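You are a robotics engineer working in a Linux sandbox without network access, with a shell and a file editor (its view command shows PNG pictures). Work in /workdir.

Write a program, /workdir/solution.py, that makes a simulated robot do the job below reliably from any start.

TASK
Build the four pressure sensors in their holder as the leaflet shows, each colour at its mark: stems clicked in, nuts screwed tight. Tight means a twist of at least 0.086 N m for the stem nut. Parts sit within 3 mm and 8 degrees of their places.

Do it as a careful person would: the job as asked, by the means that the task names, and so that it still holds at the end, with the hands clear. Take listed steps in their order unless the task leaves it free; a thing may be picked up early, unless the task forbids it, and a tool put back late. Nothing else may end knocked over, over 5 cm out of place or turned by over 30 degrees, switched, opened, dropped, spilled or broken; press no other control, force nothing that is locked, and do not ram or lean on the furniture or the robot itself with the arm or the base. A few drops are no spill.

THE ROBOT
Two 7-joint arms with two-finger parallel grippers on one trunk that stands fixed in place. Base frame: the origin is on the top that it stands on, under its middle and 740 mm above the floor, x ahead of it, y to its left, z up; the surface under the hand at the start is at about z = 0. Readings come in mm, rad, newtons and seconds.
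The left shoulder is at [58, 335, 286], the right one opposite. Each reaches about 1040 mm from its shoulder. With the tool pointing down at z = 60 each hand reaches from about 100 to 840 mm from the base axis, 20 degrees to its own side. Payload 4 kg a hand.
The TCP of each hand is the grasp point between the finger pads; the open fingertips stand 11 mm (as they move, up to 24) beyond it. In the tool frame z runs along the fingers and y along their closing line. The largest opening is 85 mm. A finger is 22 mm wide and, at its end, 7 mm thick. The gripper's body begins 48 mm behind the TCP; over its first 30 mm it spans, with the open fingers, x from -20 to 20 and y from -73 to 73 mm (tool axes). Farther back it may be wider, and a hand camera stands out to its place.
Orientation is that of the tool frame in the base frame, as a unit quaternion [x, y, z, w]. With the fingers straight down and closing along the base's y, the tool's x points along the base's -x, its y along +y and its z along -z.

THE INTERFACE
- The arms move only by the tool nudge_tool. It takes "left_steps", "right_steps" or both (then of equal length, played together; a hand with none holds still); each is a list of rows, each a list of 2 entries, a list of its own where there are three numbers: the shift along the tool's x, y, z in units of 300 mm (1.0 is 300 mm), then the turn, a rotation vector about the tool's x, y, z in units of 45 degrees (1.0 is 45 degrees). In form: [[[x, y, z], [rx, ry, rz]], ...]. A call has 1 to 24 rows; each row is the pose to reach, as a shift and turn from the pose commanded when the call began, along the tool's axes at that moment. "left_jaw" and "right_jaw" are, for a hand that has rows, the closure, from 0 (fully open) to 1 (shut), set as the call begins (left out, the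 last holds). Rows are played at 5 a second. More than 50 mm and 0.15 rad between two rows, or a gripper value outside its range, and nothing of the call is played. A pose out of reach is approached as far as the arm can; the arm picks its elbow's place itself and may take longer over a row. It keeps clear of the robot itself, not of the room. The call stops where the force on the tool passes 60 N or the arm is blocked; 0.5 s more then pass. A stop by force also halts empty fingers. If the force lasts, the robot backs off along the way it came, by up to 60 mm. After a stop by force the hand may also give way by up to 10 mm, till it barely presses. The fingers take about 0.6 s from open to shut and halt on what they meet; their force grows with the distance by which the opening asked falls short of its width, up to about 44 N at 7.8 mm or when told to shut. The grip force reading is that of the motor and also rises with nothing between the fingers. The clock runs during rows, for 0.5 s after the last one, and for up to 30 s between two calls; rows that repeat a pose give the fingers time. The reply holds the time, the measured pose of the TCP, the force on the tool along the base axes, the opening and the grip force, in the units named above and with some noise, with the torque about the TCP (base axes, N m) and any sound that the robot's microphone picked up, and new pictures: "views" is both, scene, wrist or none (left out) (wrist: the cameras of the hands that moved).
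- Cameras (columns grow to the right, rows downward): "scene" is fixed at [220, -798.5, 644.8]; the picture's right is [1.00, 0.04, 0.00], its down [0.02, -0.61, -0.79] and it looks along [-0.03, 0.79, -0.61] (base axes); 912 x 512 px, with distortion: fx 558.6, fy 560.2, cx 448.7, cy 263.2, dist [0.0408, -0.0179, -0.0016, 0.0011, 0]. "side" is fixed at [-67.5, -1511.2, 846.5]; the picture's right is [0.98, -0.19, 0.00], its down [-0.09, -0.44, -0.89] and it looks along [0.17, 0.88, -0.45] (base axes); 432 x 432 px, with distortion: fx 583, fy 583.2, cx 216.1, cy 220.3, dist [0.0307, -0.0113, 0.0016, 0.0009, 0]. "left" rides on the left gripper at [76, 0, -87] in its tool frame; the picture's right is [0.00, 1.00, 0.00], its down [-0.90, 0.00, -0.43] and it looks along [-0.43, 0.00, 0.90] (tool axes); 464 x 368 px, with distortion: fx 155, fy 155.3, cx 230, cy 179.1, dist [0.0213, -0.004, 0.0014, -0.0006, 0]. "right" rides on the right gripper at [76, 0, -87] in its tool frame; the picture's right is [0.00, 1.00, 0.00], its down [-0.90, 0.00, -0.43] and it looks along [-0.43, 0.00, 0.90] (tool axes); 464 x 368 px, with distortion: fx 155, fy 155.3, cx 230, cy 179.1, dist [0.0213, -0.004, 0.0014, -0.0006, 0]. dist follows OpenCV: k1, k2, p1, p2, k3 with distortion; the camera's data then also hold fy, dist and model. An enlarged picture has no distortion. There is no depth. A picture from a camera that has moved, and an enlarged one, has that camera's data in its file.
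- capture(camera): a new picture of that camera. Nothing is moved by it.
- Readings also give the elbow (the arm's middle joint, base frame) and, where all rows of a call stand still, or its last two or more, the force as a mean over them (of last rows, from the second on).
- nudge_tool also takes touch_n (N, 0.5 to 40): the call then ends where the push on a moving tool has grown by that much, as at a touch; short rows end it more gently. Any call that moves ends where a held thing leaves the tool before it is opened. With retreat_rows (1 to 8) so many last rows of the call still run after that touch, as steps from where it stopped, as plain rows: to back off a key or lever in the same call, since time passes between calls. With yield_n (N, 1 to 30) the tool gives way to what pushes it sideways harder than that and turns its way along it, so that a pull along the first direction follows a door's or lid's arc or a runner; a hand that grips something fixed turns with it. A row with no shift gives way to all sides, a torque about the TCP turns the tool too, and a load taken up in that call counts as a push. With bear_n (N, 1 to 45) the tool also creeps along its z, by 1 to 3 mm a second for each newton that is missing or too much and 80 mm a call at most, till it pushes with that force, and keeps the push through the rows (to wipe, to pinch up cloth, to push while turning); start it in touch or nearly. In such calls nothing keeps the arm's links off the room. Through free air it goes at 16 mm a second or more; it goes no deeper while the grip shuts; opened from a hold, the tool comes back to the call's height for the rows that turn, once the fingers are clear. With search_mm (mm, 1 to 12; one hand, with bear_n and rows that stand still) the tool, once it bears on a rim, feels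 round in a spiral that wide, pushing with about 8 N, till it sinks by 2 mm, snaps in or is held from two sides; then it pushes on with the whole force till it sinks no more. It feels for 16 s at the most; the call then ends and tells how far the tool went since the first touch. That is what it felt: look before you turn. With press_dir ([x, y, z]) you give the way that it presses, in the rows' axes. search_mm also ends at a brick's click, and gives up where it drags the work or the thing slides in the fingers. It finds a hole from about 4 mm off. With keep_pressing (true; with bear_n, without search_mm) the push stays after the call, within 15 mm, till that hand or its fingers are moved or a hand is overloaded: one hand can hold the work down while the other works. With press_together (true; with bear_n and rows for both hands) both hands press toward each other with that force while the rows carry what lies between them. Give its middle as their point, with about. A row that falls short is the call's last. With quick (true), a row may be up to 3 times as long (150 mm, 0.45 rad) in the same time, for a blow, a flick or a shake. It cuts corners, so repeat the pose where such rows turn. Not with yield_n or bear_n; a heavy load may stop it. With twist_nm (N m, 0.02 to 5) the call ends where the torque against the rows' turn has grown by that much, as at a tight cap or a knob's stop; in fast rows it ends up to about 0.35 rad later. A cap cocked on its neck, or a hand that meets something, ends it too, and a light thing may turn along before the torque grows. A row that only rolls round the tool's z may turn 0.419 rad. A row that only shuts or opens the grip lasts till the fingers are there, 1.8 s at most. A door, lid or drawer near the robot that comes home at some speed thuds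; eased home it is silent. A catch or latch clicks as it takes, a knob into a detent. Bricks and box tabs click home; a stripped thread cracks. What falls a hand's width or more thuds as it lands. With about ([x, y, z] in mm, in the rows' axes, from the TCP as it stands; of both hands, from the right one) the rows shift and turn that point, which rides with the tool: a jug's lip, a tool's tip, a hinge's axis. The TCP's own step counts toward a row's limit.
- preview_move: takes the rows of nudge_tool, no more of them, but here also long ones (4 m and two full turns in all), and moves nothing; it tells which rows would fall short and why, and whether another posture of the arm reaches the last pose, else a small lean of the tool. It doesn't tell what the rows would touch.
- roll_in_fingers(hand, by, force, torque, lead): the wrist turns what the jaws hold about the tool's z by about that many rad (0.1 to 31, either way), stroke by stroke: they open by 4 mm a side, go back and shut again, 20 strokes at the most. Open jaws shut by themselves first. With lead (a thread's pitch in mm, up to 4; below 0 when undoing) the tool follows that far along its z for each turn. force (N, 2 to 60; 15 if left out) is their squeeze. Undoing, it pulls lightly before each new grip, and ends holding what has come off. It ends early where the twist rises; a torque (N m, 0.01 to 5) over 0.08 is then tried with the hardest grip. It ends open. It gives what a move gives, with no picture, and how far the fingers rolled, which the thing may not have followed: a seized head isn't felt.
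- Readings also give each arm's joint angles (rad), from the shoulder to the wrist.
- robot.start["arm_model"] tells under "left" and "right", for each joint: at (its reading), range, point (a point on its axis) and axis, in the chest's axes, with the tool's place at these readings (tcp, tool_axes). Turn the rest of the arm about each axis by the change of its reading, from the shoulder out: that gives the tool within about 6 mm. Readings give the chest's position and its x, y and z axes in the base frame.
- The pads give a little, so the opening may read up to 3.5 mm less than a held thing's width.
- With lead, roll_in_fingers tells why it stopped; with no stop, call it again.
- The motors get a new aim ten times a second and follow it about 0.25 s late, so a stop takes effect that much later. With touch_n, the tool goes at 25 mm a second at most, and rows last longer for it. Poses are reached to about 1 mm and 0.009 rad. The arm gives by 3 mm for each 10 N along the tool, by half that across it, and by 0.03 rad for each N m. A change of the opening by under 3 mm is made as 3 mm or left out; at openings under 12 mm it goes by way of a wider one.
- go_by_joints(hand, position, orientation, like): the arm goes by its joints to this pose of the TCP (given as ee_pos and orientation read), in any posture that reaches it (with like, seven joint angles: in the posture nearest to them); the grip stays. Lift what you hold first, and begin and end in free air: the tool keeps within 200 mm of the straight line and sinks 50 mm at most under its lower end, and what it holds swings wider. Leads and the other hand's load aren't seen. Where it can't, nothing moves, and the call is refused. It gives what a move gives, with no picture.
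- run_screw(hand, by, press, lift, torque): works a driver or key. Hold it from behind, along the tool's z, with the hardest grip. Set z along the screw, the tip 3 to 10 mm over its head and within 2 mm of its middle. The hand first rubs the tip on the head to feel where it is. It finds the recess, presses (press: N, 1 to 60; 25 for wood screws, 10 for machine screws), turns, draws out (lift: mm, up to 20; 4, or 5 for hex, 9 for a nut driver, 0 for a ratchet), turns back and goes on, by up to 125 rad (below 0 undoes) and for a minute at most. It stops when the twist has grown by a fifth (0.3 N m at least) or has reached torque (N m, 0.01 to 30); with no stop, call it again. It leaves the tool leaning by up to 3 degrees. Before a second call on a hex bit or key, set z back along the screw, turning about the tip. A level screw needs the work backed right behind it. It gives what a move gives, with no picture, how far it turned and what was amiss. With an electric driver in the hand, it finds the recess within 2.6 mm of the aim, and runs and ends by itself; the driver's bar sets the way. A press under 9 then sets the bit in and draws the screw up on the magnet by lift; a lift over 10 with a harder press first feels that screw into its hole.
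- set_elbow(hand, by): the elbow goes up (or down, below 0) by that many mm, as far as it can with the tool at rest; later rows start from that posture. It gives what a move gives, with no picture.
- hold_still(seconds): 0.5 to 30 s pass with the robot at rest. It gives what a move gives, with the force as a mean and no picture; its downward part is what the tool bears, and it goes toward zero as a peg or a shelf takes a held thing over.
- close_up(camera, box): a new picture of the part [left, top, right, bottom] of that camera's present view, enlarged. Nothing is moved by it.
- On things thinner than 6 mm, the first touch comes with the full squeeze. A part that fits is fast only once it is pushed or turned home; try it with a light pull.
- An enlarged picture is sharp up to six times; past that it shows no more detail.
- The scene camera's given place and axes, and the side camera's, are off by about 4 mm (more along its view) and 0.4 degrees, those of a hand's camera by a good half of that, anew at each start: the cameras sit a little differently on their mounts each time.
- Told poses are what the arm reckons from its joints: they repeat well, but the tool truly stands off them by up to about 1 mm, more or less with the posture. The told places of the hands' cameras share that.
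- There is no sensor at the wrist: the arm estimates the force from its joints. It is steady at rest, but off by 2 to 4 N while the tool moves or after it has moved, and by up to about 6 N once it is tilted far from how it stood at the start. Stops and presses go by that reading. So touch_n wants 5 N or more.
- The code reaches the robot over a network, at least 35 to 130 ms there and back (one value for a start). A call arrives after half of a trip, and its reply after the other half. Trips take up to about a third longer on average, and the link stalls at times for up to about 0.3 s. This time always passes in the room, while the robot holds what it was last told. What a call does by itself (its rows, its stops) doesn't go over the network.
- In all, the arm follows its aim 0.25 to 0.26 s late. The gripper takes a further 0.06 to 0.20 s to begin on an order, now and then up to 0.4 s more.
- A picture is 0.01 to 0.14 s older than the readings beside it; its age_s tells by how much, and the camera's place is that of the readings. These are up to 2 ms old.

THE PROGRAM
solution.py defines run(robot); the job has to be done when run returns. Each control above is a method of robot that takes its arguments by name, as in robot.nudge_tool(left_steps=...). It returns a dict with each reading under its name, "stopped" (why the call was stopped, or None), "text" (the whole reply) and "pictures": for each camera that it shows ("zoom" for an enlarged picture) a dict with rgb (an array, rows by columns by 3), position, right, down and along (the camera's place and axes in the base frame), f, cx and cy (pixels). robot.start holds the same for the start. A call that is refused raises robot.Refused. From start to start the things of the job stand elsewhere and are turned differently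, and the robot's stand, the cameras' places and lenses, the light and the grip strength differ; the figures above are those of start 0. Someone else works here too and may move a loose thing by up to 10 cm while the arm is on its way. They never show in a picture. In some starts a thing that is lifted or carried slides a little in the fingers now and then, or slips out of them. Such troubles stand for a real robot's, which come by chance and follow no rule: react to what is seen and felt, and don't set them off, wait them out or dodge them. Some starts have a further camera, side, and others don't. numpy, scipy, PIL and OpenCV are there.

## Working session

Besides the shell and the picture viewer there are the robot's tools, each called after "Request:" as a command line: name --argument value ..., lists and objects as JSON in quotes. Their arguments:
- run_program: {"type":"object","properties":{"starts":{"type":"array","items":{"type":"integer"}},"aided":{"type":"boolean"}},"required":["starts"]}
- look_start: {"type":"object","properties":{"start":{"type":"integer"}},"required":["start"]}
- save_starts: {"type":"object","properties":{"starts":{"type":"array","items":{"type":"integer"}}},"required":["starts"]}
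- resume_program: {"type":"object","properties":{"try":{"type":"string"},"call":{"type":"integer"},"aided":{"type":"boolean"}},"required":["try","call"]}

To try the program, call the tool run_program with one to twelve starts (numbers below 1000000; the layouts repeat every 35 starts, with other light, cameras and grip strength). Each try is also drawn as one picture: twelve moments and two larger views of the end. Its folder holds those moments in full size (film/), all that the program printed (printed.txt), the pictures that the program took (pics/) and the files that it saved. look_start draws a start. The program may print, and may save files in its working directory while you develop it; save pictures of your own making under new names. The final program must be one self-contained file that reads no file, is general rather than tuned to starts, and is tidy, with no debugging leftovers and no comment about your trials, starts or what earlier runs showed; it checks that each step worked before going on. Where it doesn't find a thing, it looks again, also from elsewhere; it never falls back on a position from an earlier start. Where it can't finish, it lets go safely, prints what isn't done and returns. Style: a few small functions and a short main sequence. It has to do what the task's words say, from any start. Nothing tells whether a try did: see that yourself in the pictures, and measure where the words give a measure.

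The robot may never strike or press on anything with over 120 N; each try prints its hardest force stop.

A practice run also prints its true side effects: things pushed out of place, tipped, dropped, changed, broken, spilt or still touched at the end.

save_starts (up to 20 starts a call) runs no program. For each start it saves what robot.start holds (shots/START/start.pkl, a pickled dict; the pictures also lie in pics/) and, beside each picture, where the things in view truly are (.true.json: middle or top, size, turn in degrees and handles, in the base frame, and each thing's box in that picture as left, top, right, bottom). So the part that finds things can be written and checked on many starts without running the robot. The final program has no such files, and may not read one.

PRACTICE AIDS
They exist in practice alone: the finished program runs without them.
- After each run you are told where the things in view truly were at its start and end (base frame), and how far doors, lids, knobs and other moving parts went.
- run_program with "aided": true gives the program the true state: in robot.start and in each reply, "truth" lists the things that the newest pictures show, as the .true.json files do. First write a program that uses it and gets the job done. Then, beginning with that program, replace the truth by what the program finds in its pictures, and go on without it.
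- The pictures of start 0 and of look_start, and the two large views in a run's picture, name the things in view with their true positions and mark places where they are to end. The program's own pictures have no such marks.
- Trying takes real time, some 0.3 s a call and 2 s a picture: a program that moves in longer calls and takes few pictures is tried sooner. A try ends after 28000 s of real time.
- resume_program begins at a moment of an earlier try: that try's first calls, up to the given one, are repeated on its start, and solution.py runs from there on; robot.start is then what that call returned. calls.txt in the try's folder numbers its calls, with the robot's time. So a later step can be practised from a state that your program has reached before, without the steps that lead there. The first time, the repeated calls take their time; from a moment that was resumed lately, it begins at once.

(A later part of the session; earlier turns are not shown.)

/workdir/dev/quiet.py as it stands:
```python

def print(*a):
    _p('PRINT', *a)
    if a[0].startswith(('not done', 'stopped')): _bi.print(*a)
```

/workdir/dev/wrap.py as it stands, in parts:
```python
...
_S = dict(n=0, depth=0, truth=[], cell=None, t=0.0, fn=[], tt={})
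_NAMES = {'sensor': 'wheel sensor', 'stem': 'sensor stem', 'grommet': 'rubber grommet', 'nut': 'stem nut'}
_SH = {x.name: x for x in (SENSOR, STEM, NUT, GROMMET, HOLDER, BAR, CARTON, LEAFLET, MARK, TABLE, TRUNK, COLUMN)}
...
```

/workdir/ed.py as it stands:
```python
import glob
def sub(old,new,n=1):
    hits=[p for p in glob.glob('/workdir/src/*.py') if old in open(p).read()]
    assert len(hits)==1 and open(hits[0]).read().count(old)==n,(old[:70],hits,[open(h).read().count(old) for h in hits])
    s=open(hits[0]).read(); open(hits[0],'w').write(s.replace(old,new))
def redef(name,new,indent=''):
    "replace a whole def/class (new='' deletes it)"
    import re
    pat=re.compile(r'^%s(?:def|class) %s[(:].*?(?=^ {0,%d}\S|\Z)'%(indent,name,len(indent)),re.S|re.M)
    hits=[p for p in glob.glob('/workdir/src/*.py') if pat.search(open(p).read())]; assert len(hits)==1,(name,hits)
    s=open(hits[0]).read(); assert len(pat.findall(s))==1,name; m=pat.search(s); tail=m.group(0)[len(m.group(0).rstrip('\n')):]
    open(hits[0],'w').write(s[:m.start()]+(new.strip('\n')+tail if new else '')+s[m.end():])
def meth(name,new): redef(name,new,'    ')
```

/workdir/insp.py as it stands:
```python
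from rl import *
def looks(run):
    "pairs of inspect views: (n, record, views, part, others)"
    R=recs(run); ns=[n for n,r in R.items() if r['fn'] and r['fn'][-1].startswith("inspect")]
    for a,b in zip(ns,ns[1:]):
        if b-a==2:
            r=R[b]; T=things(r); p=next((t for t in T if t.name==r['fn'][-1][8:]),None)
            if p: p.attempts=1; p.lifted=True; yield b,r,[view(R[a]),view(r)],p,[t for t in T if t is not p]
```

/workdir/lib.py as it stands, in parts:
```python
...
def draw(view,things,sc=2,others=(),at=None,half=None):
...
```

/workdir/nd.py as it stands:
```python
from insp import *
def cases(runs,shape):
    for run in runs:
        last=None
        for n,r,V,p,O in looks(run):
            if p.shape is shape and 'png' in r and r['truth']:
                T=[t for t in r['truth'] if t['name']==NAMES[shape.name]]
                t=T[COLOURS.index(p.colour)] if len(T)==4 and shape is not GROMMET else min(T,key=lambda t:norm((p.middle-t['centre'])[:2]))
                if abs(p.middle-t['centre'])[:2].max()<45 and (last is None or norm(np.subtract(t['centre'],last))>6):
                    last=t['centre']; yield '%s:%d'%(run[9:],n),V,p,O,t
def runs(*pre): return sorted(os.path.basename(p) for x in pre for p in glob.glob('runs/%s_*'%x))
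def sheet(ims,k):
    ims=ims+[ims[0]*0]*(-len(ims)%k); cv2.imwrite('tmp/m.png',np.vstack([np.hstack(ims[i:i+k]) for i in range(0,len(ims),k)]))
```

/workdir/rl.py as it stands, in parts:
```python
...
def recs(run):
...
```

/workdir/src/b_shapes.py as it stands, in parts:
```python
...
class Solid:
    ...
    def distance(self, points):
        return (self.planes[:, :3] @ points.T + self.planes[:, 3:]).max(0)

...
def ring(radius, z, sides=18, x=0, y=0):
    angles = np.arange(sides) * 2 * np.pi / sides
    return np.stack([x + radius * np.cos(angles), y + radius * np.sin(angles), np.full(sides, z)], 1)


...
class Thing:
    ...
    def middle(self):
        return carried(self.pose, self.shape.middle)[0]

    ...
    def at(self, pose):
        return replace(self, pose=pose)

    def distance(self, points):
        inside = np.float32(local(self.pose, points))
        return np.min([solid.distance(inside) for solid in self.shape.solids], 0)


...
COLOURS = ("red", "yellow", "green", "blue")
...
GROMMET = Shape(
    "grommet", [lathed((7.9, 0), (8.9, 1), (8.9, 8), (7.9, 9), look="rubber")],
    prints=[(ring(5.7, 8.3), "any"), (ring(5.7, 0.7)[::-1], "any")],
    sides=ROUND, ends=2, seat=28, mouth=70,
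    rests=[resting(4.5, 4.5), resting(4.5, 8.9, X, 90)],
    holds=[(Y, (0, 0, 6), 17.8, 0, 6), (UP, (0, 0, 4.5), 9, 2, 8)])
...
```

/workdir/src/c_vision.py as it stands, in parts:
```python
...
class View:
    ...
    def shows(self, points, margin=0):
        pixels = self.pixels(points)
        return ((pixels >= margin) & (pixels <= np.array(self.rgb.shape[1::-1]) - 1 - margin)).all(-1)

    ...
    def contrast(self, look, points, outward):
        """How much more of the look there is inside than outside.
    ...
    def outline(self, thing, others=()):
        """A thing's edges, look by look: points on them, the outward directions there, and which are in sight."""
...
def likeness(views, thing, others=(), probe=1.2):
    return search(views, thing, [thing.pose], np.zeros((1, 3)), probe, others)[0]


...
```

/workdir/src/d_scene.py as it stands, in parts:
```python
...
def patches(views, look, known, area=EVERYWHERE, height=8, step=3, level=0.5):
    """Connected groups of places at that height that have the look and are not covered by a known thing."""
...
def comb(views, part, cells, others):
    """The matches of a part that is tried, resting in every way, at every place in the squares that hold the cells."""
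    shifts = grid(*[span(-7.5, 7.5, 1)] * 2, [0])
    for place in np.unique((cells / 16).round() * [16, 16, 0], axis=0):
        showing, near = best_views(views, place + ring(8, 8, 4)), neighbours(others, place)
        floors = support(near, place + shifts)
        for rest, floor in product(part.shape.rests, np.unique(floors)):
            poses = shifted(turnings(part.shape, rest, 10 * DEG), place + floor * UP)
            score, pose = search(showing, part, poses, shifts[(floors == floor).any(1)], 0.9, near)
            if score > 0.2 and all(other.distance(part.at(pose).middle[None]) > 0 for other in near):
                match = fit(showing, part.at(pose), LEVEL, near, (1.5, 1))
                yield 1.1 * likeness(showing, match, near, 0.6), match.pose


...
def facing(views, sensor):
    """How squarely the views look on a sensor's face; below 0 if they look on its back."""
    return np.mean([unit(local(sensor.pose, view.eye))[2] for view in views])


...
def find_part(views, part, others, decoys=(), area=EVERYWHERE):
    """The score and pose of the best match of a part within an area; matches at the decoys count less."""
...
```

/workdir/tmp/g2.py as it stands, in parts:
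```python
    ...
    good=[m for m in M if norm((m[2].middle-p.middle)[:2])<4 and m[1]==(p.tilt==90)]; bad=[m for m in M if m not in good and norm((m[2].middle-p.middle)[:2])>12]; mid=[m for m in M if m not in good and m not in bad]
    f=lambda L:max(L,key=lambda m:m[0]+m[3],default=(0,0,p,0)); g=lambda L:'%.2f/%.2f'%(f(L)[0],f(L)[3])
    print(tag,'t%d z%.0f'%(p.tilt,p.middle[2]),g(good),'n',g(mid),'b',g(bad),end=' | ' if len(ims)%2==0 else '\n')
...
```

View /workdir/tmp/m.png

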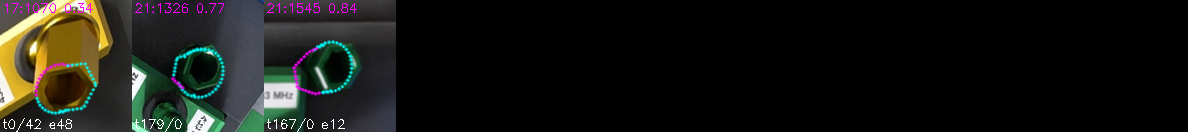

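```bash
cd /workdir && for r in "623 629" "683 689" "698 703" "760 764"; do ./lg 028_start17 $r 130 | grep -E "nudge|reach_for|track green|track yellow" | tail -7 | sed "s/ sensor's//; s/'//g"; echo; done; ./lg 028_start19 900 906 150 | grep -E "tilt|nudge"; ./lg 028_start19 917 926 200 | grep -E "nudge|preview|go_by"
```

```text
 624 1002.9 . nudge r 3 {right_jaw: 0.68} [298.7 -57.1 63.7] F [0.5 -2.4 1. ] Tz 0.10 o27.7 g0 
 624 1002.9 < reach_for yellow grommet right,[0. 0. 25.8],17.80 
 625 1002.9 < track yellow grommet 0.80 [298.4 -57.6 4.5] ax[0. 0. 1.] ERR[-1.6 0.4 -0.5] 
 626 1004.2 . nudge r 3 [297.9 -58.2 63.3] F [0.5 -0.5 1.6] Tz 0.03 o27.7 g0 
 627 1009.0 . nudge r 21 {touch_n: 6} [297.9 -57.9 26.4] F [0.7 -1.3 2.4] Tz 0.22 o27.7 g0 
 628 1010.6 . nudge r 3 {right_jaw: 0.82} [297.9 -57.9 26.7] F [0.5 -1.3 2.1] Tz 0.21 o16.3 g0 stopped in row 3 (right hand): th
 629 1011.9 . nudge r 3 {right_jaw: 0.73} [297.8 -57.9 26.6] F [0.5 -1.3 2.2] Tz 0.21 o23.2 g0 

 683 1128.9 . nudge l 18 [300.6 -18.8 63.9] F [0.2 -0.3 -0.6] Tz 0.07 o15.2 g0 
 685 1131.4 . nudge l 3 {left_jaw: 0.71} [300.5 -19.8 63.9] F [-0.3 -1.7 1.1] Tz 0.13 o25.1 g0 
 685 1131.4 < reach_for green grommet left,[6. 0. 25.8],17.80 cpu1.4
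 686 1131.4 < track green grommet 0.77 [307.3 -18.4 4.5] ax[0. 0. 1.] ERR[-0.7 0.6 -0.5] 
 687 1132.6 . nudge l 3 [301.6 -18.7 63.7] F [-1.7 0. -0.1] Tz -0.01 o25.1 g0 
 688 1137.0 . nudge l 21 {touch_n: 6} [301.2 -19.1 32.3] F [-0.7 0.2 0.8] Tz 0.13 o25.1 g0 TOUCH19
 689 1138.5 . nudge l 5 {touch_n: 6} [301.6 -20.4 31.5] F [0. 1.9 5.2] Tz 0.02 o25.1 g0 TOUCH5

 699 1155.1 . nudge l 3 {left_jaw: 0.71} [301.8 -17.3 63.4] F [0.6 0.9 0.7] Tz 0.01 o25.1 g0 
 699 1155.1 < reach_for green grommet left,[-6. 0. 25.8],17.80 cpu2.0
 700 1155.1 < track green grommet 0.69 [307.9 -18.8 4.5] ax[0. 0. 1.] ERR[-0.1 0.2 -0.5] 
 701 1156.4 . nudge l 3 [302.2 -18.9 64.3] F [-2.2 0.9 0.1] Tz 0.03 o25.1 g0 
 702 1161.2 . nudge l 22 {touch_n: 6} [302.5 -19.6 31.6] F [-1.1 1.6 1.8] Tz -0.02 o25.1 g0 TOUCH21
 703 1162.7 . nudge l 5 {touch_n: 6} [302. -19.6 31.2] F [-1.4 0.2 2. ] Tz -0.03 o25.1 g0 TOUCH4

 760 1264.5 < track green grommet 0.69 [307.2 -18.9 4.5] ax[0. 0. 1.] ERR[-0.8 0.1 -0.5] 
 761 1265.7 . nudge l 3 [298. -18.8 64.9] F [-0.5 -1.1 0.1] Tz 0.13 o25.1 g0 
 762 1270.4 . nudge l 21 {touch_n: 6} [298.6 -18.2 30.8] F [-0.8 1.3 0. ] Tz -0.11 o25.1 g0 TOUCH20
 763 1271.7 . nudge l 4 {touch_n: 6} [299.1 -19.5 27.7] F [-1.7 0. 3. ] Tz 0.10 o25.1 g0 
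 764 1273.1 . nudge l 3 {left_jaw: 0.82} [299.1 -19.1 26.4] F [-2.3 -0.1 1.1] Tz 0.09 o16.0 g2 

 901 1492.7 . nudge l 3 [351.4 268.4 65.6] F [1.8 1.7 1.6] Tz -0.20 o27.3 g0 
 902 1497.5 . nudge l 21 {'touch_n': 6} [351. 267.8 28.2] F [1.6 0.9 1.3] Tz 0.13 o27.3 g0 
 903 1498.9 . nudge l 3 {'left_jaw': 0.82} [351.3 268. 28.5] F [1. 0.2 1.7] Tz 0.15 o16.1 g2 
 905 1505.1 . nudge l 24 [275.7 -0.5 106.1] F [-0.9 3.5 -3.4] Tz -0.83 o16.1 g3 
 906 1507.0 . nudge l 4 [262.3 -25.5 107.3] F [1. 4.5 -5.5] Tz -0.80 o16.1 g2 
 906 1507.0 tilt 68 q [1.77 1.02 0.18 1.66 0.77 1.38 -2.66]
 918 1521.0 . nudge l 24 [262.2 -25. 45.7] F [0.3 3.6 -3.1] Tz -0.54 o27.9 g0 stopped in row 2 (left hand): the arm was blocked (arm near the robot's body)
 920 1526.6 . nudge l 24 [528.1 335.6 365.6] F [1.6 1.8 0.8] Tz -0.01 o27.9 g0 
 921 1527.6 . nudge l 2 [527.9 335.4 365.5] F [1.4 2.1 0.7] Tz -0.02 o27.9 g0 
 923 1531.7 . nudge r 17 [278.3 -15.1 109.5] F [1. -0.6 -0.7] Tz 0.20 o18.0 g0 
 925 1534.5 . nudge r 3 {'right_jaw': 0.84} [278.7 -15.2 109.7] F [1. -1.1 -0.8] Tz -0.05 o13.2 g0 
```

```bash
cd /workdir && grep -h "^ 628" runs/028_start17/log.txt | cut -c130-330; cat > tmp/g4.py <<'E'
from nd import *
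def closure(views, thing, others):
    edges = [np.c_[view.contrast(look, points[None], 0.6 * outward)[0], outward][seen]
             for view in views for look, points, outward, seen in view.outline(thing, others) if look=='rubber']
    edges = np.vstack([np.zeros((0, 4)), *edges])
    edges = edges[np.isfinite(edges[:, 0])]
    weights = (edges[:, 1:] @ ring(1, 0).T).clip(0) ** 4
    return (edges[:, 0] @ weights / (weights.sum(0) + 0.5)).min()
ims=[];G=[];B=[]
for run in runs('028'):
    for n,r,V,p,O in looks(run):
        if p.shape is not GROMMET or 'png' not in r: continue
        T=[t for t in r['truth'] if t['name']=='rubber grommet']
        free=[t for t in T if abs(p.middle-t['centre'])[:2].max()<50 and min(o.distance(np.array([t['centre']]))[0] for o in O)>0]
        s,pose=find_part(V,p,O,(),p.middle[:2,None]+[-50,50])
        if pose is None: continue
        q=p.at(pose); e=min(norm(q.middle-t['centre']) for t in T); c=closure(V,q,O)
        (G if e<5 else B).append('%.2f/%.2f'%(s,c))
        if e>5 and (s>0.42 or free) or e<5 and s<0.55:
            im=draw(V[0],[q],1,O,at=free[0]['centre'] if free else q.middle,half=66); cv2.putText(im,'%s:%d %.2f e%.0f'%(run[9:],n,s,e),(2,12),0,.42,(255,0,255)); ims.append(im)
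print('good',*sorted(G)); print('bad',*sorted(B)); sheet(ims,9)
E
python3 - < tmp/g4.py
```

```text
and): the held thing left the tool; the commanded pose is now the measured oneTraceback (most recent call last):
  File "<stdin>", line 17, in <module>
ValueError: min() iterable argument is empty
```

View /workdir/tmp/m.png

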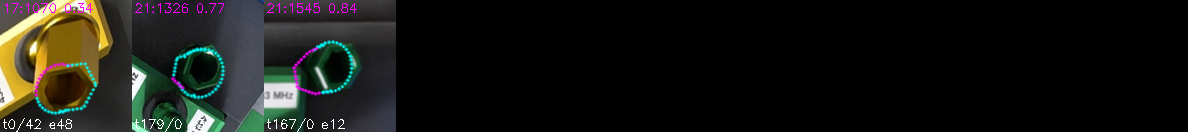

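```bash
cd /workdir && sed -i "s/e=min(norm(q.middle-t\['centre'\]) for t in T)/e=min([norm(q.middle-t['centre']) for t in T]+[99])/" tmp/g4.py; python3 - < tmp/g4.py | sed 's/0\././g'
```

```text
good .50/.13 .57/.23 .61/.37 .65/.31 .66/.26 .69/.12 .70/.35 .80/.54 .81/.25 .81/.35 .81/.53 .82/.33 .82/.38 .83/.54 .83/.54 .84/.34 .84/.49 .84/.55 .84/.56 .85/.59 .87/.46 .88/.46 .92/.57 .93/.62 .93/.64
bad .30/.04 .31/.00 .31/.01 .32/.00 .34/.00 .36/.02 .37/.00 .38/.00 .57/.00 .89/.46 .89/.53 .89/.57 .90/.59 .91/.56
```

View /workdir/tmp/m.png

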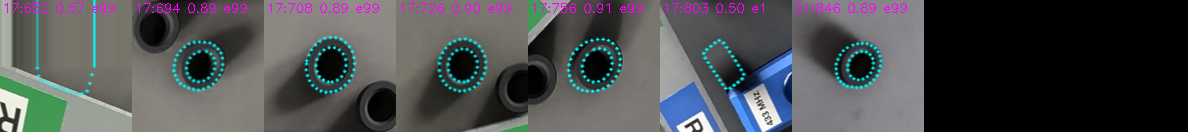

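```bash
cd /workdir && python3 - <<'E'
from ed import *
sub('''                yield 1.1 * likeness(showing, match, near, 0.6), match.pose
''','''                if any(view.shows(match.corners).all() for view in showing):
                    yield 1.1 * likeness(showing, match, near, 0.6), match.pose
''')
E
echo "_MAXT = 200" > dev/full.py; ./mk dev/full.py dev/quiet.py
```

```text
stopped: smoke not done: everything calls 11 sim 0 real 0 cpu 1 {} 1590 solution.py
```

Request:
run_program --starts '[37,42,45,53,58,60,61,63]'

```text
start 37: the program ran to its end; ended at 1851 s after 675 calls; force stops 0; side effects: none; picture: runs/029_start37/film.png
truly, at the start (base frame, mm): wheel sensor middle [333.0, -26.0, 9.0], turned 173.0 degrees; rubber grommet middle [660.0, -82.0, 5.0], turned -37.0 degrees; wheel sensor middle [144.0, -108.0, 9.0], turned -72.0 degrees; rubber grommet middle [490.0, -101.0, 5.0], turned -157.0 degrees; wheel sensor middle [275.0, 57.0, 9.0], turned 13.0 degrees; rubber grommet middle [577.0, -135.0, 5.0], turned 0.0 degrees; wheel sensor middle [205.0, 165.0, 9.0], turned -1.0 degrees; rubber grommet middle [462.0, 96.0, 5.0], turned -122.0 degrees; sensor stem middle [874.0, 114.0, 6.0], turned -101.0 degrees; stem nut middle [706.0, 83.0, 11.0], turned -19.0 degrees; sensor stem middle [946.0, 37.0, 6.0], turned 35.0 degrees; stem nut middle [786.0, -198.0, 11.0], turned 14.0 degrees; sensor stem middle [696.0, 8.0, 14.0], turned -17.0 degrees; stem nut middle [787.0, -115.0, 11.0], turned -158.0 degrees; sensor stem middle [789.0, 97.0, 6.0], turned 152.0 degrees; stem nut middle [708.0, -159.0, 11.0], turned -19.0 degrees
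truly, at the end (base frame, mm): wheel sensor middle [425.0, 30.0, 17.0], turned -179.0 degrees; rubber grommet middle [636.0, 30.0, 33.0], turned -30.0 degrees; wheel sensor middle [495.0, 30.0, 17.0], turned 1.0 degrees; rubber grommet middle [495.0, 30.0, 33.0], turned -98.0 degrees; wheel sensor middle [565.0, 30.0, 17.0], turned 1.0 degrees; rubber grommet middle [565.0, 31.0, 33.0], turned 24.0 degrees; wheel sensor middle [635.0, 30.0, 17.0], turned 0.0 degrees; rubber grommet middle [425.0, 30.0, 33.0], turned -128.0 degrees; sensor stem middle [425.0, 30.0, 43.0], turned 2.0 degrees; stem nut middle [425.0, 30.0, 48.0], turned -49.0 degrees; sensor stem middle [495.0, 30.0, 43.0], turned -148.0 degrees; stem nut middle [495.0, 30.0, 48.0], turned -78.0 degrees; sensor stem middle [565.0, 30.0, 43.0], turned -11.0 degrees; stem nut middle [565.0, 30.0, 48.0], turned 100.0 degrees; sensor stem middle [635.0, 30.0, 43.0], turned -58.0 degrees; stem nut middle [635.0, 30.0, 48.0], turned 42.0 degrees
not done: nothing
calls 675 sim 1851 real 2022 cpu 79 {'find_part': 43, 'reach_for': 16, 'pick': 16, 'build_in': 31}

start 42: the program ran to its end; ended at 2025 s after 768 calls; force stops 0; side effects: none; picture: runs/029_start42/film.png
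truly, at the start (base frame, mm): wheel sensor middle [314.0, 259.0, 9.0], turned 153.0 degrees; rubber grommet middle [309.0, -4.0, 5.0], turned 165.0 degrees; wheel sensor middle [166.0, 343.0, 9.0], turned 149.0 degrees; rubber grommet middle [204.0, 12.0, 5.0], turned -173.0 degrees; wheel sensor middle [450.0, 232.0, 9.0], turned -76.0 degrees; rubber grommet middle [301.0, -122.0, 5.0], turned 14.0 degrees; wheel sensor middle [476.0, 300.0, 9.0], turned 5.0 degrees; rubber grommet middle [472.0, 151.0, 5.0], turned 60.0 degrees; sensor stem middle [327.0, -291.0, 6.0], turned -41.0 degrees; stem nut middle [192.0, -149.0, 11.0], turned 54.0 degrees; sensor stem middle [408.0, -330.0, 6.0], turned -20.0 degrees; stem nut middle [230.0, -239.0, 11.0], turned 0.0 degrees; sensor stem middle [384.0, -133.0, 14.0], turned -71.0 degrees; stem nut middle [264.0, -316.0, 11.0], turned -130.0 degrees; sensor stem middle [400.0, -167.0, 6.0], turned -120.0 degrees; stem nut middle [136.0, -25.0, 11.0], turned -62.0 degrees
truly, at the end (base frame, mm): wheel sensor middle [380.0, 125.0, 17.0], turned 91.0 degrees; rubber grommet middle [379.0, -15.0, 33.0], turned 171.0 degrees; wheel sensor middle [380.0, 55.0, 17.0], turned -89.0 degrees; rubber grommet middle [380.0, 125.0, 33.0], turned -131.0 degrees; wheel sensor middle [380.0, -15.0, 17.0], turned -89.0 degrees; rubber grommet middle [380.0, 54.0, 33.0], turned 43.0 degrees; wheel sensor middle [380.0, -85.0, 17.0], turned -89.0 degrees; rubber grommet middle [379.0, -85.0, 33.0], turned 36.0 degrees; sensor stem middle [380.0, 125.0, 43.0], turned -75.0 degrees; stem nut middle [380.0, 125.0, 48.0], turned 24.0 degrees; sensor stem middle [380.0, 55.0, 43.0], turned -137.0 degrees; stem nut middle [380.0,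 55.0, 48.0], turned 70.0 degrees; sensor stem middle [380.0, -15.0, 43.0], turned 170.0 degrees; stem nut middle [380.0, -15.0, 48.0], turned 163.0 degrees; sensor stem middle [380.0, -85.0, 43.0], turned 150.0 degrees; stem nut middle [380.0, -85.0, 48.0], turned -8.0 degrees
not done: nothing
calls 768 sim 2025 real 2131 cpu 128 {'find_part': 62, 'inspect': 19, 'reach_for': 40, 'pick': 41, 'build_in': 69}

start 45: the program ran to its end; ended at 2095 s after 830 calls; force stops 0; side effects: none; picture: runs/029_start45/film.png
truly, at the start (base frame, mm): wheel sensor middle [205.0, 92.0, 9.0], turned -89.0 degrees; rubber grommet middle [362.0, 93.0, 5.0], turned -154.0 degrees; wheel sensor middle [349.0, 208.0, 9.0], turned -175.0 degrees; rubber grommet middle [450.0, -60.0, 5.0], turned -99.0 degrees; wheel sensor middle [447.0, 47.0, 9.0], turned -1.0 degrees; rubber grommet middle [292.0, -318.0, 5.0], turned 48.0 degrees; wheel sensor middle [482.0, 191.0, 9.0], turned -113.0 degrees; rubber grommet middle [217.0, -279.0, 5.0], turned -96.0 degrees; sensor stem middle [336.0, -426.0, 6.0], turned -154.0 degrees; stem nut middle [307.0, -398.0, 11.0], turned -173.0 degrees; sensor stem middle [386.0, -480.0, 34.0], turned -95.0 degrees; stem nut middle [195.0, -458.0, 11.0], turned -29.0 degrees; sensor stem middle [292.0, -233.0, 6.0], turned 2.0 degrees; stem nut middle [330.0, -510.0, 11.0], turned -19.0 degrees; sensor stem middle [358.0, -384.0, 6.0], turned -161.0 degrees; stem nut middle [120.0, -254.0, 11.0], turned 134.0 degrees
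truly, at the end (base frame, mm): wheel sensor middle [380.0, -25.0, 17.0], turned -89.0 degrees; rubber grommet middle [380.0, -165.0, 33.0], turned -170.0 degrees; wheel sensor middle [380.0, -95.0, 17.0], turned 91.0 degrees; rubber grommet middle [381.0, -235.0, 33.0], turned -106.0 degrees; wheel sensor middle [380.0, -165.0, 17.0], turned -89.0 degrees; rubber grommet middle [379.0, -95.0, 33.0], turned 65.0 degrees; wheel sensor middle [380.0, -235.0, 17.0], turned -89.0 degrees; rubber grommet middle [380.0, -25.0, 33.0], turned 64.0 degrees; sensor stem middle [380.0, -25.0, 43.0], turned 67.0 degrees; stem nut middle [380.0, -25.0, 48.0], turned -35.0 degrees; sensor stem middle [380.0, -95.0, 43.0], turned -178.0 degrees; stem nut middle [380.0, -95.0, 48.0], turned -64.0 degrees; sensor stem middle [380.0, -165.0, 43.0], turned 46.0 degrees; stem nut middle [380.0, -165.0, 48.0], turned -108.0 degrees; sensor stem middle [380.0, -235.0, 43.0], turned -178.0 degrees; stem nut middle [380.0, -235.0, 48.0], turned 138.0 degrees
not done: nothing
calls 830 sim 2094 real 2193 cpu 83 {'find_part': 44, 'inspect': 18, 'build_in': 41}

start 53: the program ran to its end; ended at 2044 s after 787 calls; force stops 0; side effects: none; picture: runs/029_start53/film.png
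truly, at the start (base frame, mm): wheel sensor middle [163.0, -7.0, 9.0], turned -36.0 degrees; rubber grommet middle [378.0, 273.0, 5.0], turned -90.0 degrees; wheel sensor middle [268.0, 181.0, 9.0], turned -139.0 degrees; rubber grommet middle [232.0, -84.0, 5.0], turned 102.0 degrees; wheel sensor middle [290.0, 66.0, 9.0], turned -109.0 degrees; rubber grommet middle [248.0, -226.0, 5.0], turned -158.0 degrees; wheel sensor middle [480.0, 170.0, 9.0], turned -81.0 degrees; rubber grommet middle [168.0, -91.0, 5.0], turned -92.0 degrees; sensor stem middle [334.0, -486.0, 6.0], turned 12.0 degrees; stem nut middle [167.0, -279.0, 11.0], turned 96.0 degrees; sensor stem middle [462.0, -501.0, 6.0], turned 4.0 degrees; stem nut middle [297.0, -458.0, 11.0], turned 81.0 degrees; sensor stem middle [368.0, -294.0, 13.0], turned 133.0 degrees; stem nut middle [199.0, -465.0, 11.0], turned -14.0 degrees; sensor stem middle [393.0, -370.0, 6.0], turned -156.0 degrees; stem nut middle [300.0, -259.0, 11.0], turned -37.0 degrees
truly, at the end (base frame, mm): wheel sensor middle [380.0, -25.0, 17.0], turned -89.0 degrees; rubber grommet middle [380.0, -236.0, 33.0], turned 106.0 degrees; wheel sensor middle [380.0, -95.0, 17.0], turned -89.0 degrees; rubber grommet middle [380.0, -95.0, 33.0], turned 115.0 degrees; wheel sensor middle [380.0, -165.0, 17.0], turned 91.0 degrees; rubber grommet middle [380.0, -166.0, 33.0], turned -133.0 degrees; wheel sensor middle [380.0, -235.0, 17.0], turned -89.0 degrees; rubber grommet middle [381.0, -25.0, 33.0], turned -102.0 degrees; sensor stem middle [380.0, -25.0, 43.0], turned 136.0 degrees; stem nut middle [380.0, -25.0, 48.0], turned 9.0 degrees; sensor stem middle [380.0, -95.0, 43.0], turned -27.0 degrees; stem nut middle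 [380.0, -95.0, 48.0], turned 46.0 degrees; sensor stem middle [380.0, -165.0, 43.0], turned 46.0 degrees; stem nut middle [380.0, -165.0, 48.0], turned 26.0 degrees; sensor stem middle [380.0, -235.0, 43.0], turned -58.0 degrees; stem nut middle [380.0, -235.0, 48.0], turned -33.0 degrees
not done: nothing
calls 787 sim 2044 real 2159 cpu 67 {'find_part': 27, 'reach_for': 16, 'pick': 17, 'build_in': 40}

start 58: the program ran to its end; ended at 2188 s after 914 calls; force stops 0; side effects: none; picture: runs/029_start58/film.png
truly, at the start (base frame, mm): wheel sensor middle [265.0, 171.0, 9.0], turned -66.0 degrees; rubber grommet middle [238.0, -3.0, 5.0], turned -52.0 degrees; wheel sensor middle [229.0, 299.0, 9.0], turned -111.0 degrees; rubber grommet middle [407.0, 212.0, 5.0], turned -81.0 degrees; wheel sensor middle [269.0, 95.0, 9.0], turned -152.0 degrees; rubber grommet middle [215.0, 111.0, 5.0], turned -90.0 degrees; wheel sensor middle [346.0, 261.0, 9.0], turned -31.0 degrees; rubber grommet middle [447.0, 47.0, 5.0], turned -21.0 degrees; sensor stem middle [410.0, -324.0, 6.0], turned -35.0 degrees; stem nut middle [239.0, -257.0, 11.0], turned 0.0 degrees; sensor stem middle [291.0, -424.0, 6.0], turned 1.0 degrees; stem nut middle [228.0, -206.0, 11.0], turned 61.0 degrees; sensor stem middle [441.0, -214.0, 6.0], turned 125.0 degrees; stem nut middle [132.0, -424.0, 11.0], turned -60.0 degrees; sensor stem middle [425.0, -264.0, 6.0], turned 63.0 degrees; stem nut middle [261.0, -166.0, 11.0], turned -148.0 degrees
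truly, at the end (base frame, mm): wheel sensor middle [380.0, 75.0, 17.0], turned -89.0 degrees; rubber grommet middle [380.0, 5.0, 33.0], turned -65.0 degrees; wheel sensor middle [380.0, 5.0, 17.0], turned -89.0 degrees; rubber grommet middle [380.0, -66.0, 33.0], turned -111.0 degrees; wheel sensor middle [380.0, -65.0, 17.0], turned -90.0 degrees; rubber grommet middle [380.0, 75.0, 33.0], turned -157.0 degrees; wheel sensor middle [380.0, -135.0, 17.0], turned -89.0 degrees; rubber grommet middle [380.0, -136.0, 33.0], turned -44.0 degrees; sensor stem middle [380.0, 75.0, 43.0], turned 135.0 degrees; stem nut middle [380.0, 75.0, 48.0], turned 8.0 degrees; sensor stem middle [380.0, 5.0, 43.0], turned -103.0 degrees; stem nut middle [380.0, 5.0, 48.0], turned 27.0 degrees; sensor stem middle [380.0, -65.0, 43.0], turned -163.0 degrees; stem nut middle [380.0, -65.0, 48.0], turned -97.0 degrees; sensor stem middle [380.0, -135.0, 43.0], turned -43.0 degrees; stem nut middle [380.0, -135.0, 48.0], turned -109.0 degrees
not done: nothing
calls 914 sim 2188 real 2192 cpu 95 {'find_part': 42, 'inspect': 24, 'reach_for': 24, 'pick': 25, 'build_in': 68}

start 60: the program ran to its end; ended at 94 s after 71 calls; force stops 0; side effects: none; picture: runs/029_start60/film.png
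truly, at the start (base frame, mm): wheel sensor middle [193.0, -39.0, 9.0], turned 28.0 degrees; rubber grommet middle [345.0, 145.0, 5.0], turned -136.0 degrees; wheel sensor middle [168.0, 120.0, 9.0], turned -178.0 degrees; rubber grommet middle [311.0, 75.0, 5.0], turned 78.0 degrees; wheel sensor middle [419.0, 157.0, 9.0], turned 90.0 degrees; rubber grommet middle [70.0, -29.0, 5.0], turned -90.0 degrees; wheel sensor middle [183.0, 198.0, 9.0], turned -98.0 degrees; rubber grommet middle [91.0, -222.0, 5.0], turned 147.0 degrees; sensor stem middle [342.0, -491.0, 6.0], turned -48.0 degrees; stem nut middle [201.0, -337.0, 11.0], turned -12.0 degrees; sensor stem middle [262.0, -565.0, 6.0], turned -52.0 degrees; stem nut middle [162.0, -419.0, 11.0], turned -103.0 degrees; sensor stem middle [242.0, -282.0, 14.0], turned -175.0 degrees; stem nut middle [194.0, -486.0, 11.0], turned 1.0 degrees; sensor stem middle [290.0, -438.0, 34.0], turned -81.0 degrees; stem nut middle [142.0, -293.0, 11.0], turned 137.0 degrees
truly, at the end (base frame, mm): wheel sensor middle [193.0, -39.0, 9.0], turned 28.0 degrees; rubber grommet middle [345.0, 145.0, 5.0], turned -136.0 degrees; wheel sensor middle [168.0, 120.0, 9.0], turned -178.0 degrees; rubber grommet middle [311.0, 75.0, 5.0], turned 78.0 degrees; wheel sensor middle [419.0, 157.0, 9.0], turned 90.0 degrees; rubber grommet middle [70.0, -29.0, 5.0], turned -90.0 degrees; wheel sensor middle [183.0, 198.0, 9.0], turned -98.0 degrees; rubber grommet middle [91.0, -222.0, 5.0], turned 147.0 degrees; sensor stem middle [342.0, -491.0, 6.0], turned -48.0 degrees; stem nut middle [201.0, -337.0, 11.0], turned -12.0 degrees; sensor stem middle [262.0, -565.0, 6.0], turned -52.0 degrees; stem nut middle [162.0, -419.0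, 11.0], turned -103.0 degrees; sensor stem middle [242.0, -282.0, 14.0], turned -175.0 degrees; stem nut middle [194.0, -486.0, 11.0], turned 1.0 degrees; sensor stem middle [290.0, -438.0, 34.0], turned -81.0 degrees; stem nut middle [142.0, -293.0, 11.0], turned 137.0 degrees
stopped: the holder is not to be seen
not done: everything
calls 71 sim 94 real 79 cpu 3 {}

start 61: the program ran to its end; ended at 1851 s after 729 calls; force stops 0; side effects: none; picture: runs/029_start61/film.png
truly, at the start (base frame, mm): wheel sensor middle [284.0, 89.0, 9.0], turned -89.0 degrees; rubber grommet middle [299.0, 322.0, 5.0], turned 91.0 degrees; wheel sensor middle [253.0, 163.0, 9.0], turned -87.0 degrees; rubber grommet middle [284.0, -44.0, 5.0], turned 95.0 degrees; wheel sensor middle [396.0, 172.0, 9.0], turned 157.0 degrees; rubber grommet middle [224.0, -70.0, 5.0], turned 91.0 degrees; wheel sensor middle [381.0, 314.0, 9.0], turned -42.0 degrees; rubber grommet middle [465.0, -360.0, 5.0], turned -49.0 degrees; sensor stem middle [370.0, -395.0, 34.0], turned -90.0 degrees; stem nut middle [92.0, -248.0, 11.0], turned -145.0 degrees; sensor stem middle [334.0, -525.0, 6.0], turned -42.0 degrees; stem nut middle [176.0, -357.0, 11.0], turned -133.0 degrees; sensor stem middle [334.0, -296.0, 6.0], turned -28.0 degrees; stem nut middle [263.0, -449.0, 11.0], turned 96.0 degrees; sensor stem middle [370.0, -345.0, 34.0], turned -90.0 degrees; stem nut middle [155.0, -155.0, 11.0], turned -59.0 degrees
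truly, at the end (base frame, mm): wheel sensor middle [380.0, 25.0, 17.0], turned -89.0 degrees; rubber grommet middle [381.0, -115.0, 33.0], turned 42.0 degrees; wheel sensor middle [380.0, -45.0, 17.0], turned -89.0 degrees; rubber grommet middle [380.0, -45.0, 33.0], turned 113.0 degrees; wheel sensor middle [380.0, -115.0, 17.0], turned 91.0 degrees; rubber grommet middle [379.0, 25.0, 33.0], turned 121.0 degrees; wheel sensor middle [380.0, -185.0, 17.0], turned 91.0 degrees; rubber grommet middle [380.0, -185.0, 33.0], turned -23.0 degrees; sensor stem middle [380.0, 25.0, 43.0], turned -31.0 degrees; stem nut middle [380.0, 25.0, 48.0], turned 129.0 degrees; sensor stem middle [380.0, -45.0, 43.0], turned -73.0 degrees; stem nut middle [380.0, -45.0, 48.0], turned 176.0 degrees; sensor stem middle [380.0, -115.0, 43.0], turned 180.0 degrees; stem nut middle [380.0, -115.0, 48.0], turned -19.0 degrees; sensor stem middle [380.0, -185.0, 43.0], turned -58.0 degrees; stem nut middle [380.0, -185.0, 48.0], turned -65.0 degrees
not done: nothing
calls 729 sim 1851 real 1967 cpu 51 {'find_part': 23, 'build_in': 26}

start 63: the program ran to its end; ended at 1877 s after 715 calls; force stops 0; side effects: none; picture: runs/029_start63/film.png
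truly, at the start (base frame, mm): wheel sensor middle [308.0, -180.0, 9.0], turned -16.0 degrees; rubber grommet middle [235.0, 166.0, 5.0], turned -115.0 degrees; wheel sensor middle [219.0, -73.0, 9.0], turned -163.0 degrees; rubber grommet middle [547.0, 135.0, 5.0], turned 16.0 degrees; wheel sensor middle [256.0, 48.0, 9.0], turned -106.0 degrees; rubber grommet middle [511.0, -132.0, 5.0], turned 89.0 degrees; wheel sensor middle [184.0, 19.0, 9.0], turned 25.0 degrees; rubber grommet middle [388.0, -200.0, 5.0], turned 135.0 degrees; sensor stem middle [835.0, 79.0, 6.0], turned -27.0 degrees; stem nut middle [703.0, -170.0, 11.0], turned 20.0 degrees; sensor stem middle [946.0, -31.0, 6.0], turned -14.0 degrees; stem nut middle [861.0, -120.0, 11.0], turned 87.0 degrees; sensor stem middle [690.0, 21.0, 14.0], turned -11.0 degrees; stem nut middle [941.0, -91.0, 11.0], turned -176.0 degrees; sensor stem middle [795.0, 20.0, 34.0], turned 0.0 degrees; stem nut middle [573.0, -233.0, 11.0], turned -24.0 degrees
truly, at the end (base frame, mm): wheel sensor middle [425.0, 30.0, 17.0], turned 1.0 degrees; rubber grommet middle [425.0, 31.0, 33.0], turned -133.0 degrees; wheel sensor middle [495.0, 30.0, 17.0], turned -179.0 degrees; rubber grommet middle [635.0, 31.0, 33.0], turned -1.0 degrees; wheel sensor middle [565.0, 30.0, 17.0], turned 1.0 degrees; rubber grommet middle [565.0, 31.0, 33.0], turned 97.0 degrees; wheel sensor middle [635.0, 30.0, 17.0], turned 0.0 degrees; rubber grommet middle [496.0, 30.0, 33.0], turned 156.0 degrees; sensor stem middle [425.0, 30.0, 43.0], turned -13.0 degrees; stem nut middle [425.0, 30.0, 48.0], turned 41.0 degrees; sensor stem middle [495.0, 30.0, 43.0], turned 107.0 degrees; stem nut middle [495.0, 30.0, 48.0], turned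 -140.0 degrees; sensor stem middle [565.0, 30.0, 43.0], turned 78.0 degrees; stem nut middle [565.0, 30.0, 48.0], turned -92.0 degrees; sensor stem middle [635.0, 30.0, 43.0], turned 56.0 degrees; stem nut middle [635.0, 30.0, 48.0], turned -19.0 degrees
not done: nothing
calls 715 sim 1876 real 2020 cpu 94 {'find_part': 45, 'reach_for': 26, 'pick': 27, 'build_in': 44}
```

```bash
cd /workdir; ls runs/029_start60/pics | head -4; ls runs/029_start60/pics | wc -l; cat > tmp/a.py <<'E'
from nd import *
R=recs('029_start60'); L=[r for r in R.values() if r['fn'] and r['fn'][-1].startswith('meet')]
print([r['corr'][:3,3] for r in L[::5]])
T=[view(r) for r in L[1:5]]
for c in COLOURS: print(c,[(len(x),x.mean(0).round()[:2]) for x in patches(T,c,[])])
sheet([draw(v,[],1) for v in T],2)
E
python3 - < tmp/a.py
```

```text
000_left.json
000_left.png
000_right.json
000_right.png
80
[array([0.69, 0.5 , 2.26]), array([ 1.58,  1.91, -3.8 ]), array([0.69, 0.5 , 2.26]), array([0.69, 0.5 , 2.26]), array([0.69, 0.5 , 2.26]), array([ 1.58,  1.91, -3.8 ])]
red [(143, array([218., -31.])), (5, array([ 505., -172.])), (17, array([ 535., -184.])), (4, array([550.,   2.])), (15, array([567., -11.]))]
yellow [(45, array([172., 102.])), (68, array([231., -94.])), (7, array([ 267., -282.]))]
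green [(41, array([ 235., -160.])), (195, array([420., 159.])), (4, array([530., -58.]))]
blue [(5, array([ 496., -280.])), (10, array([ 533., -103.]))]
```

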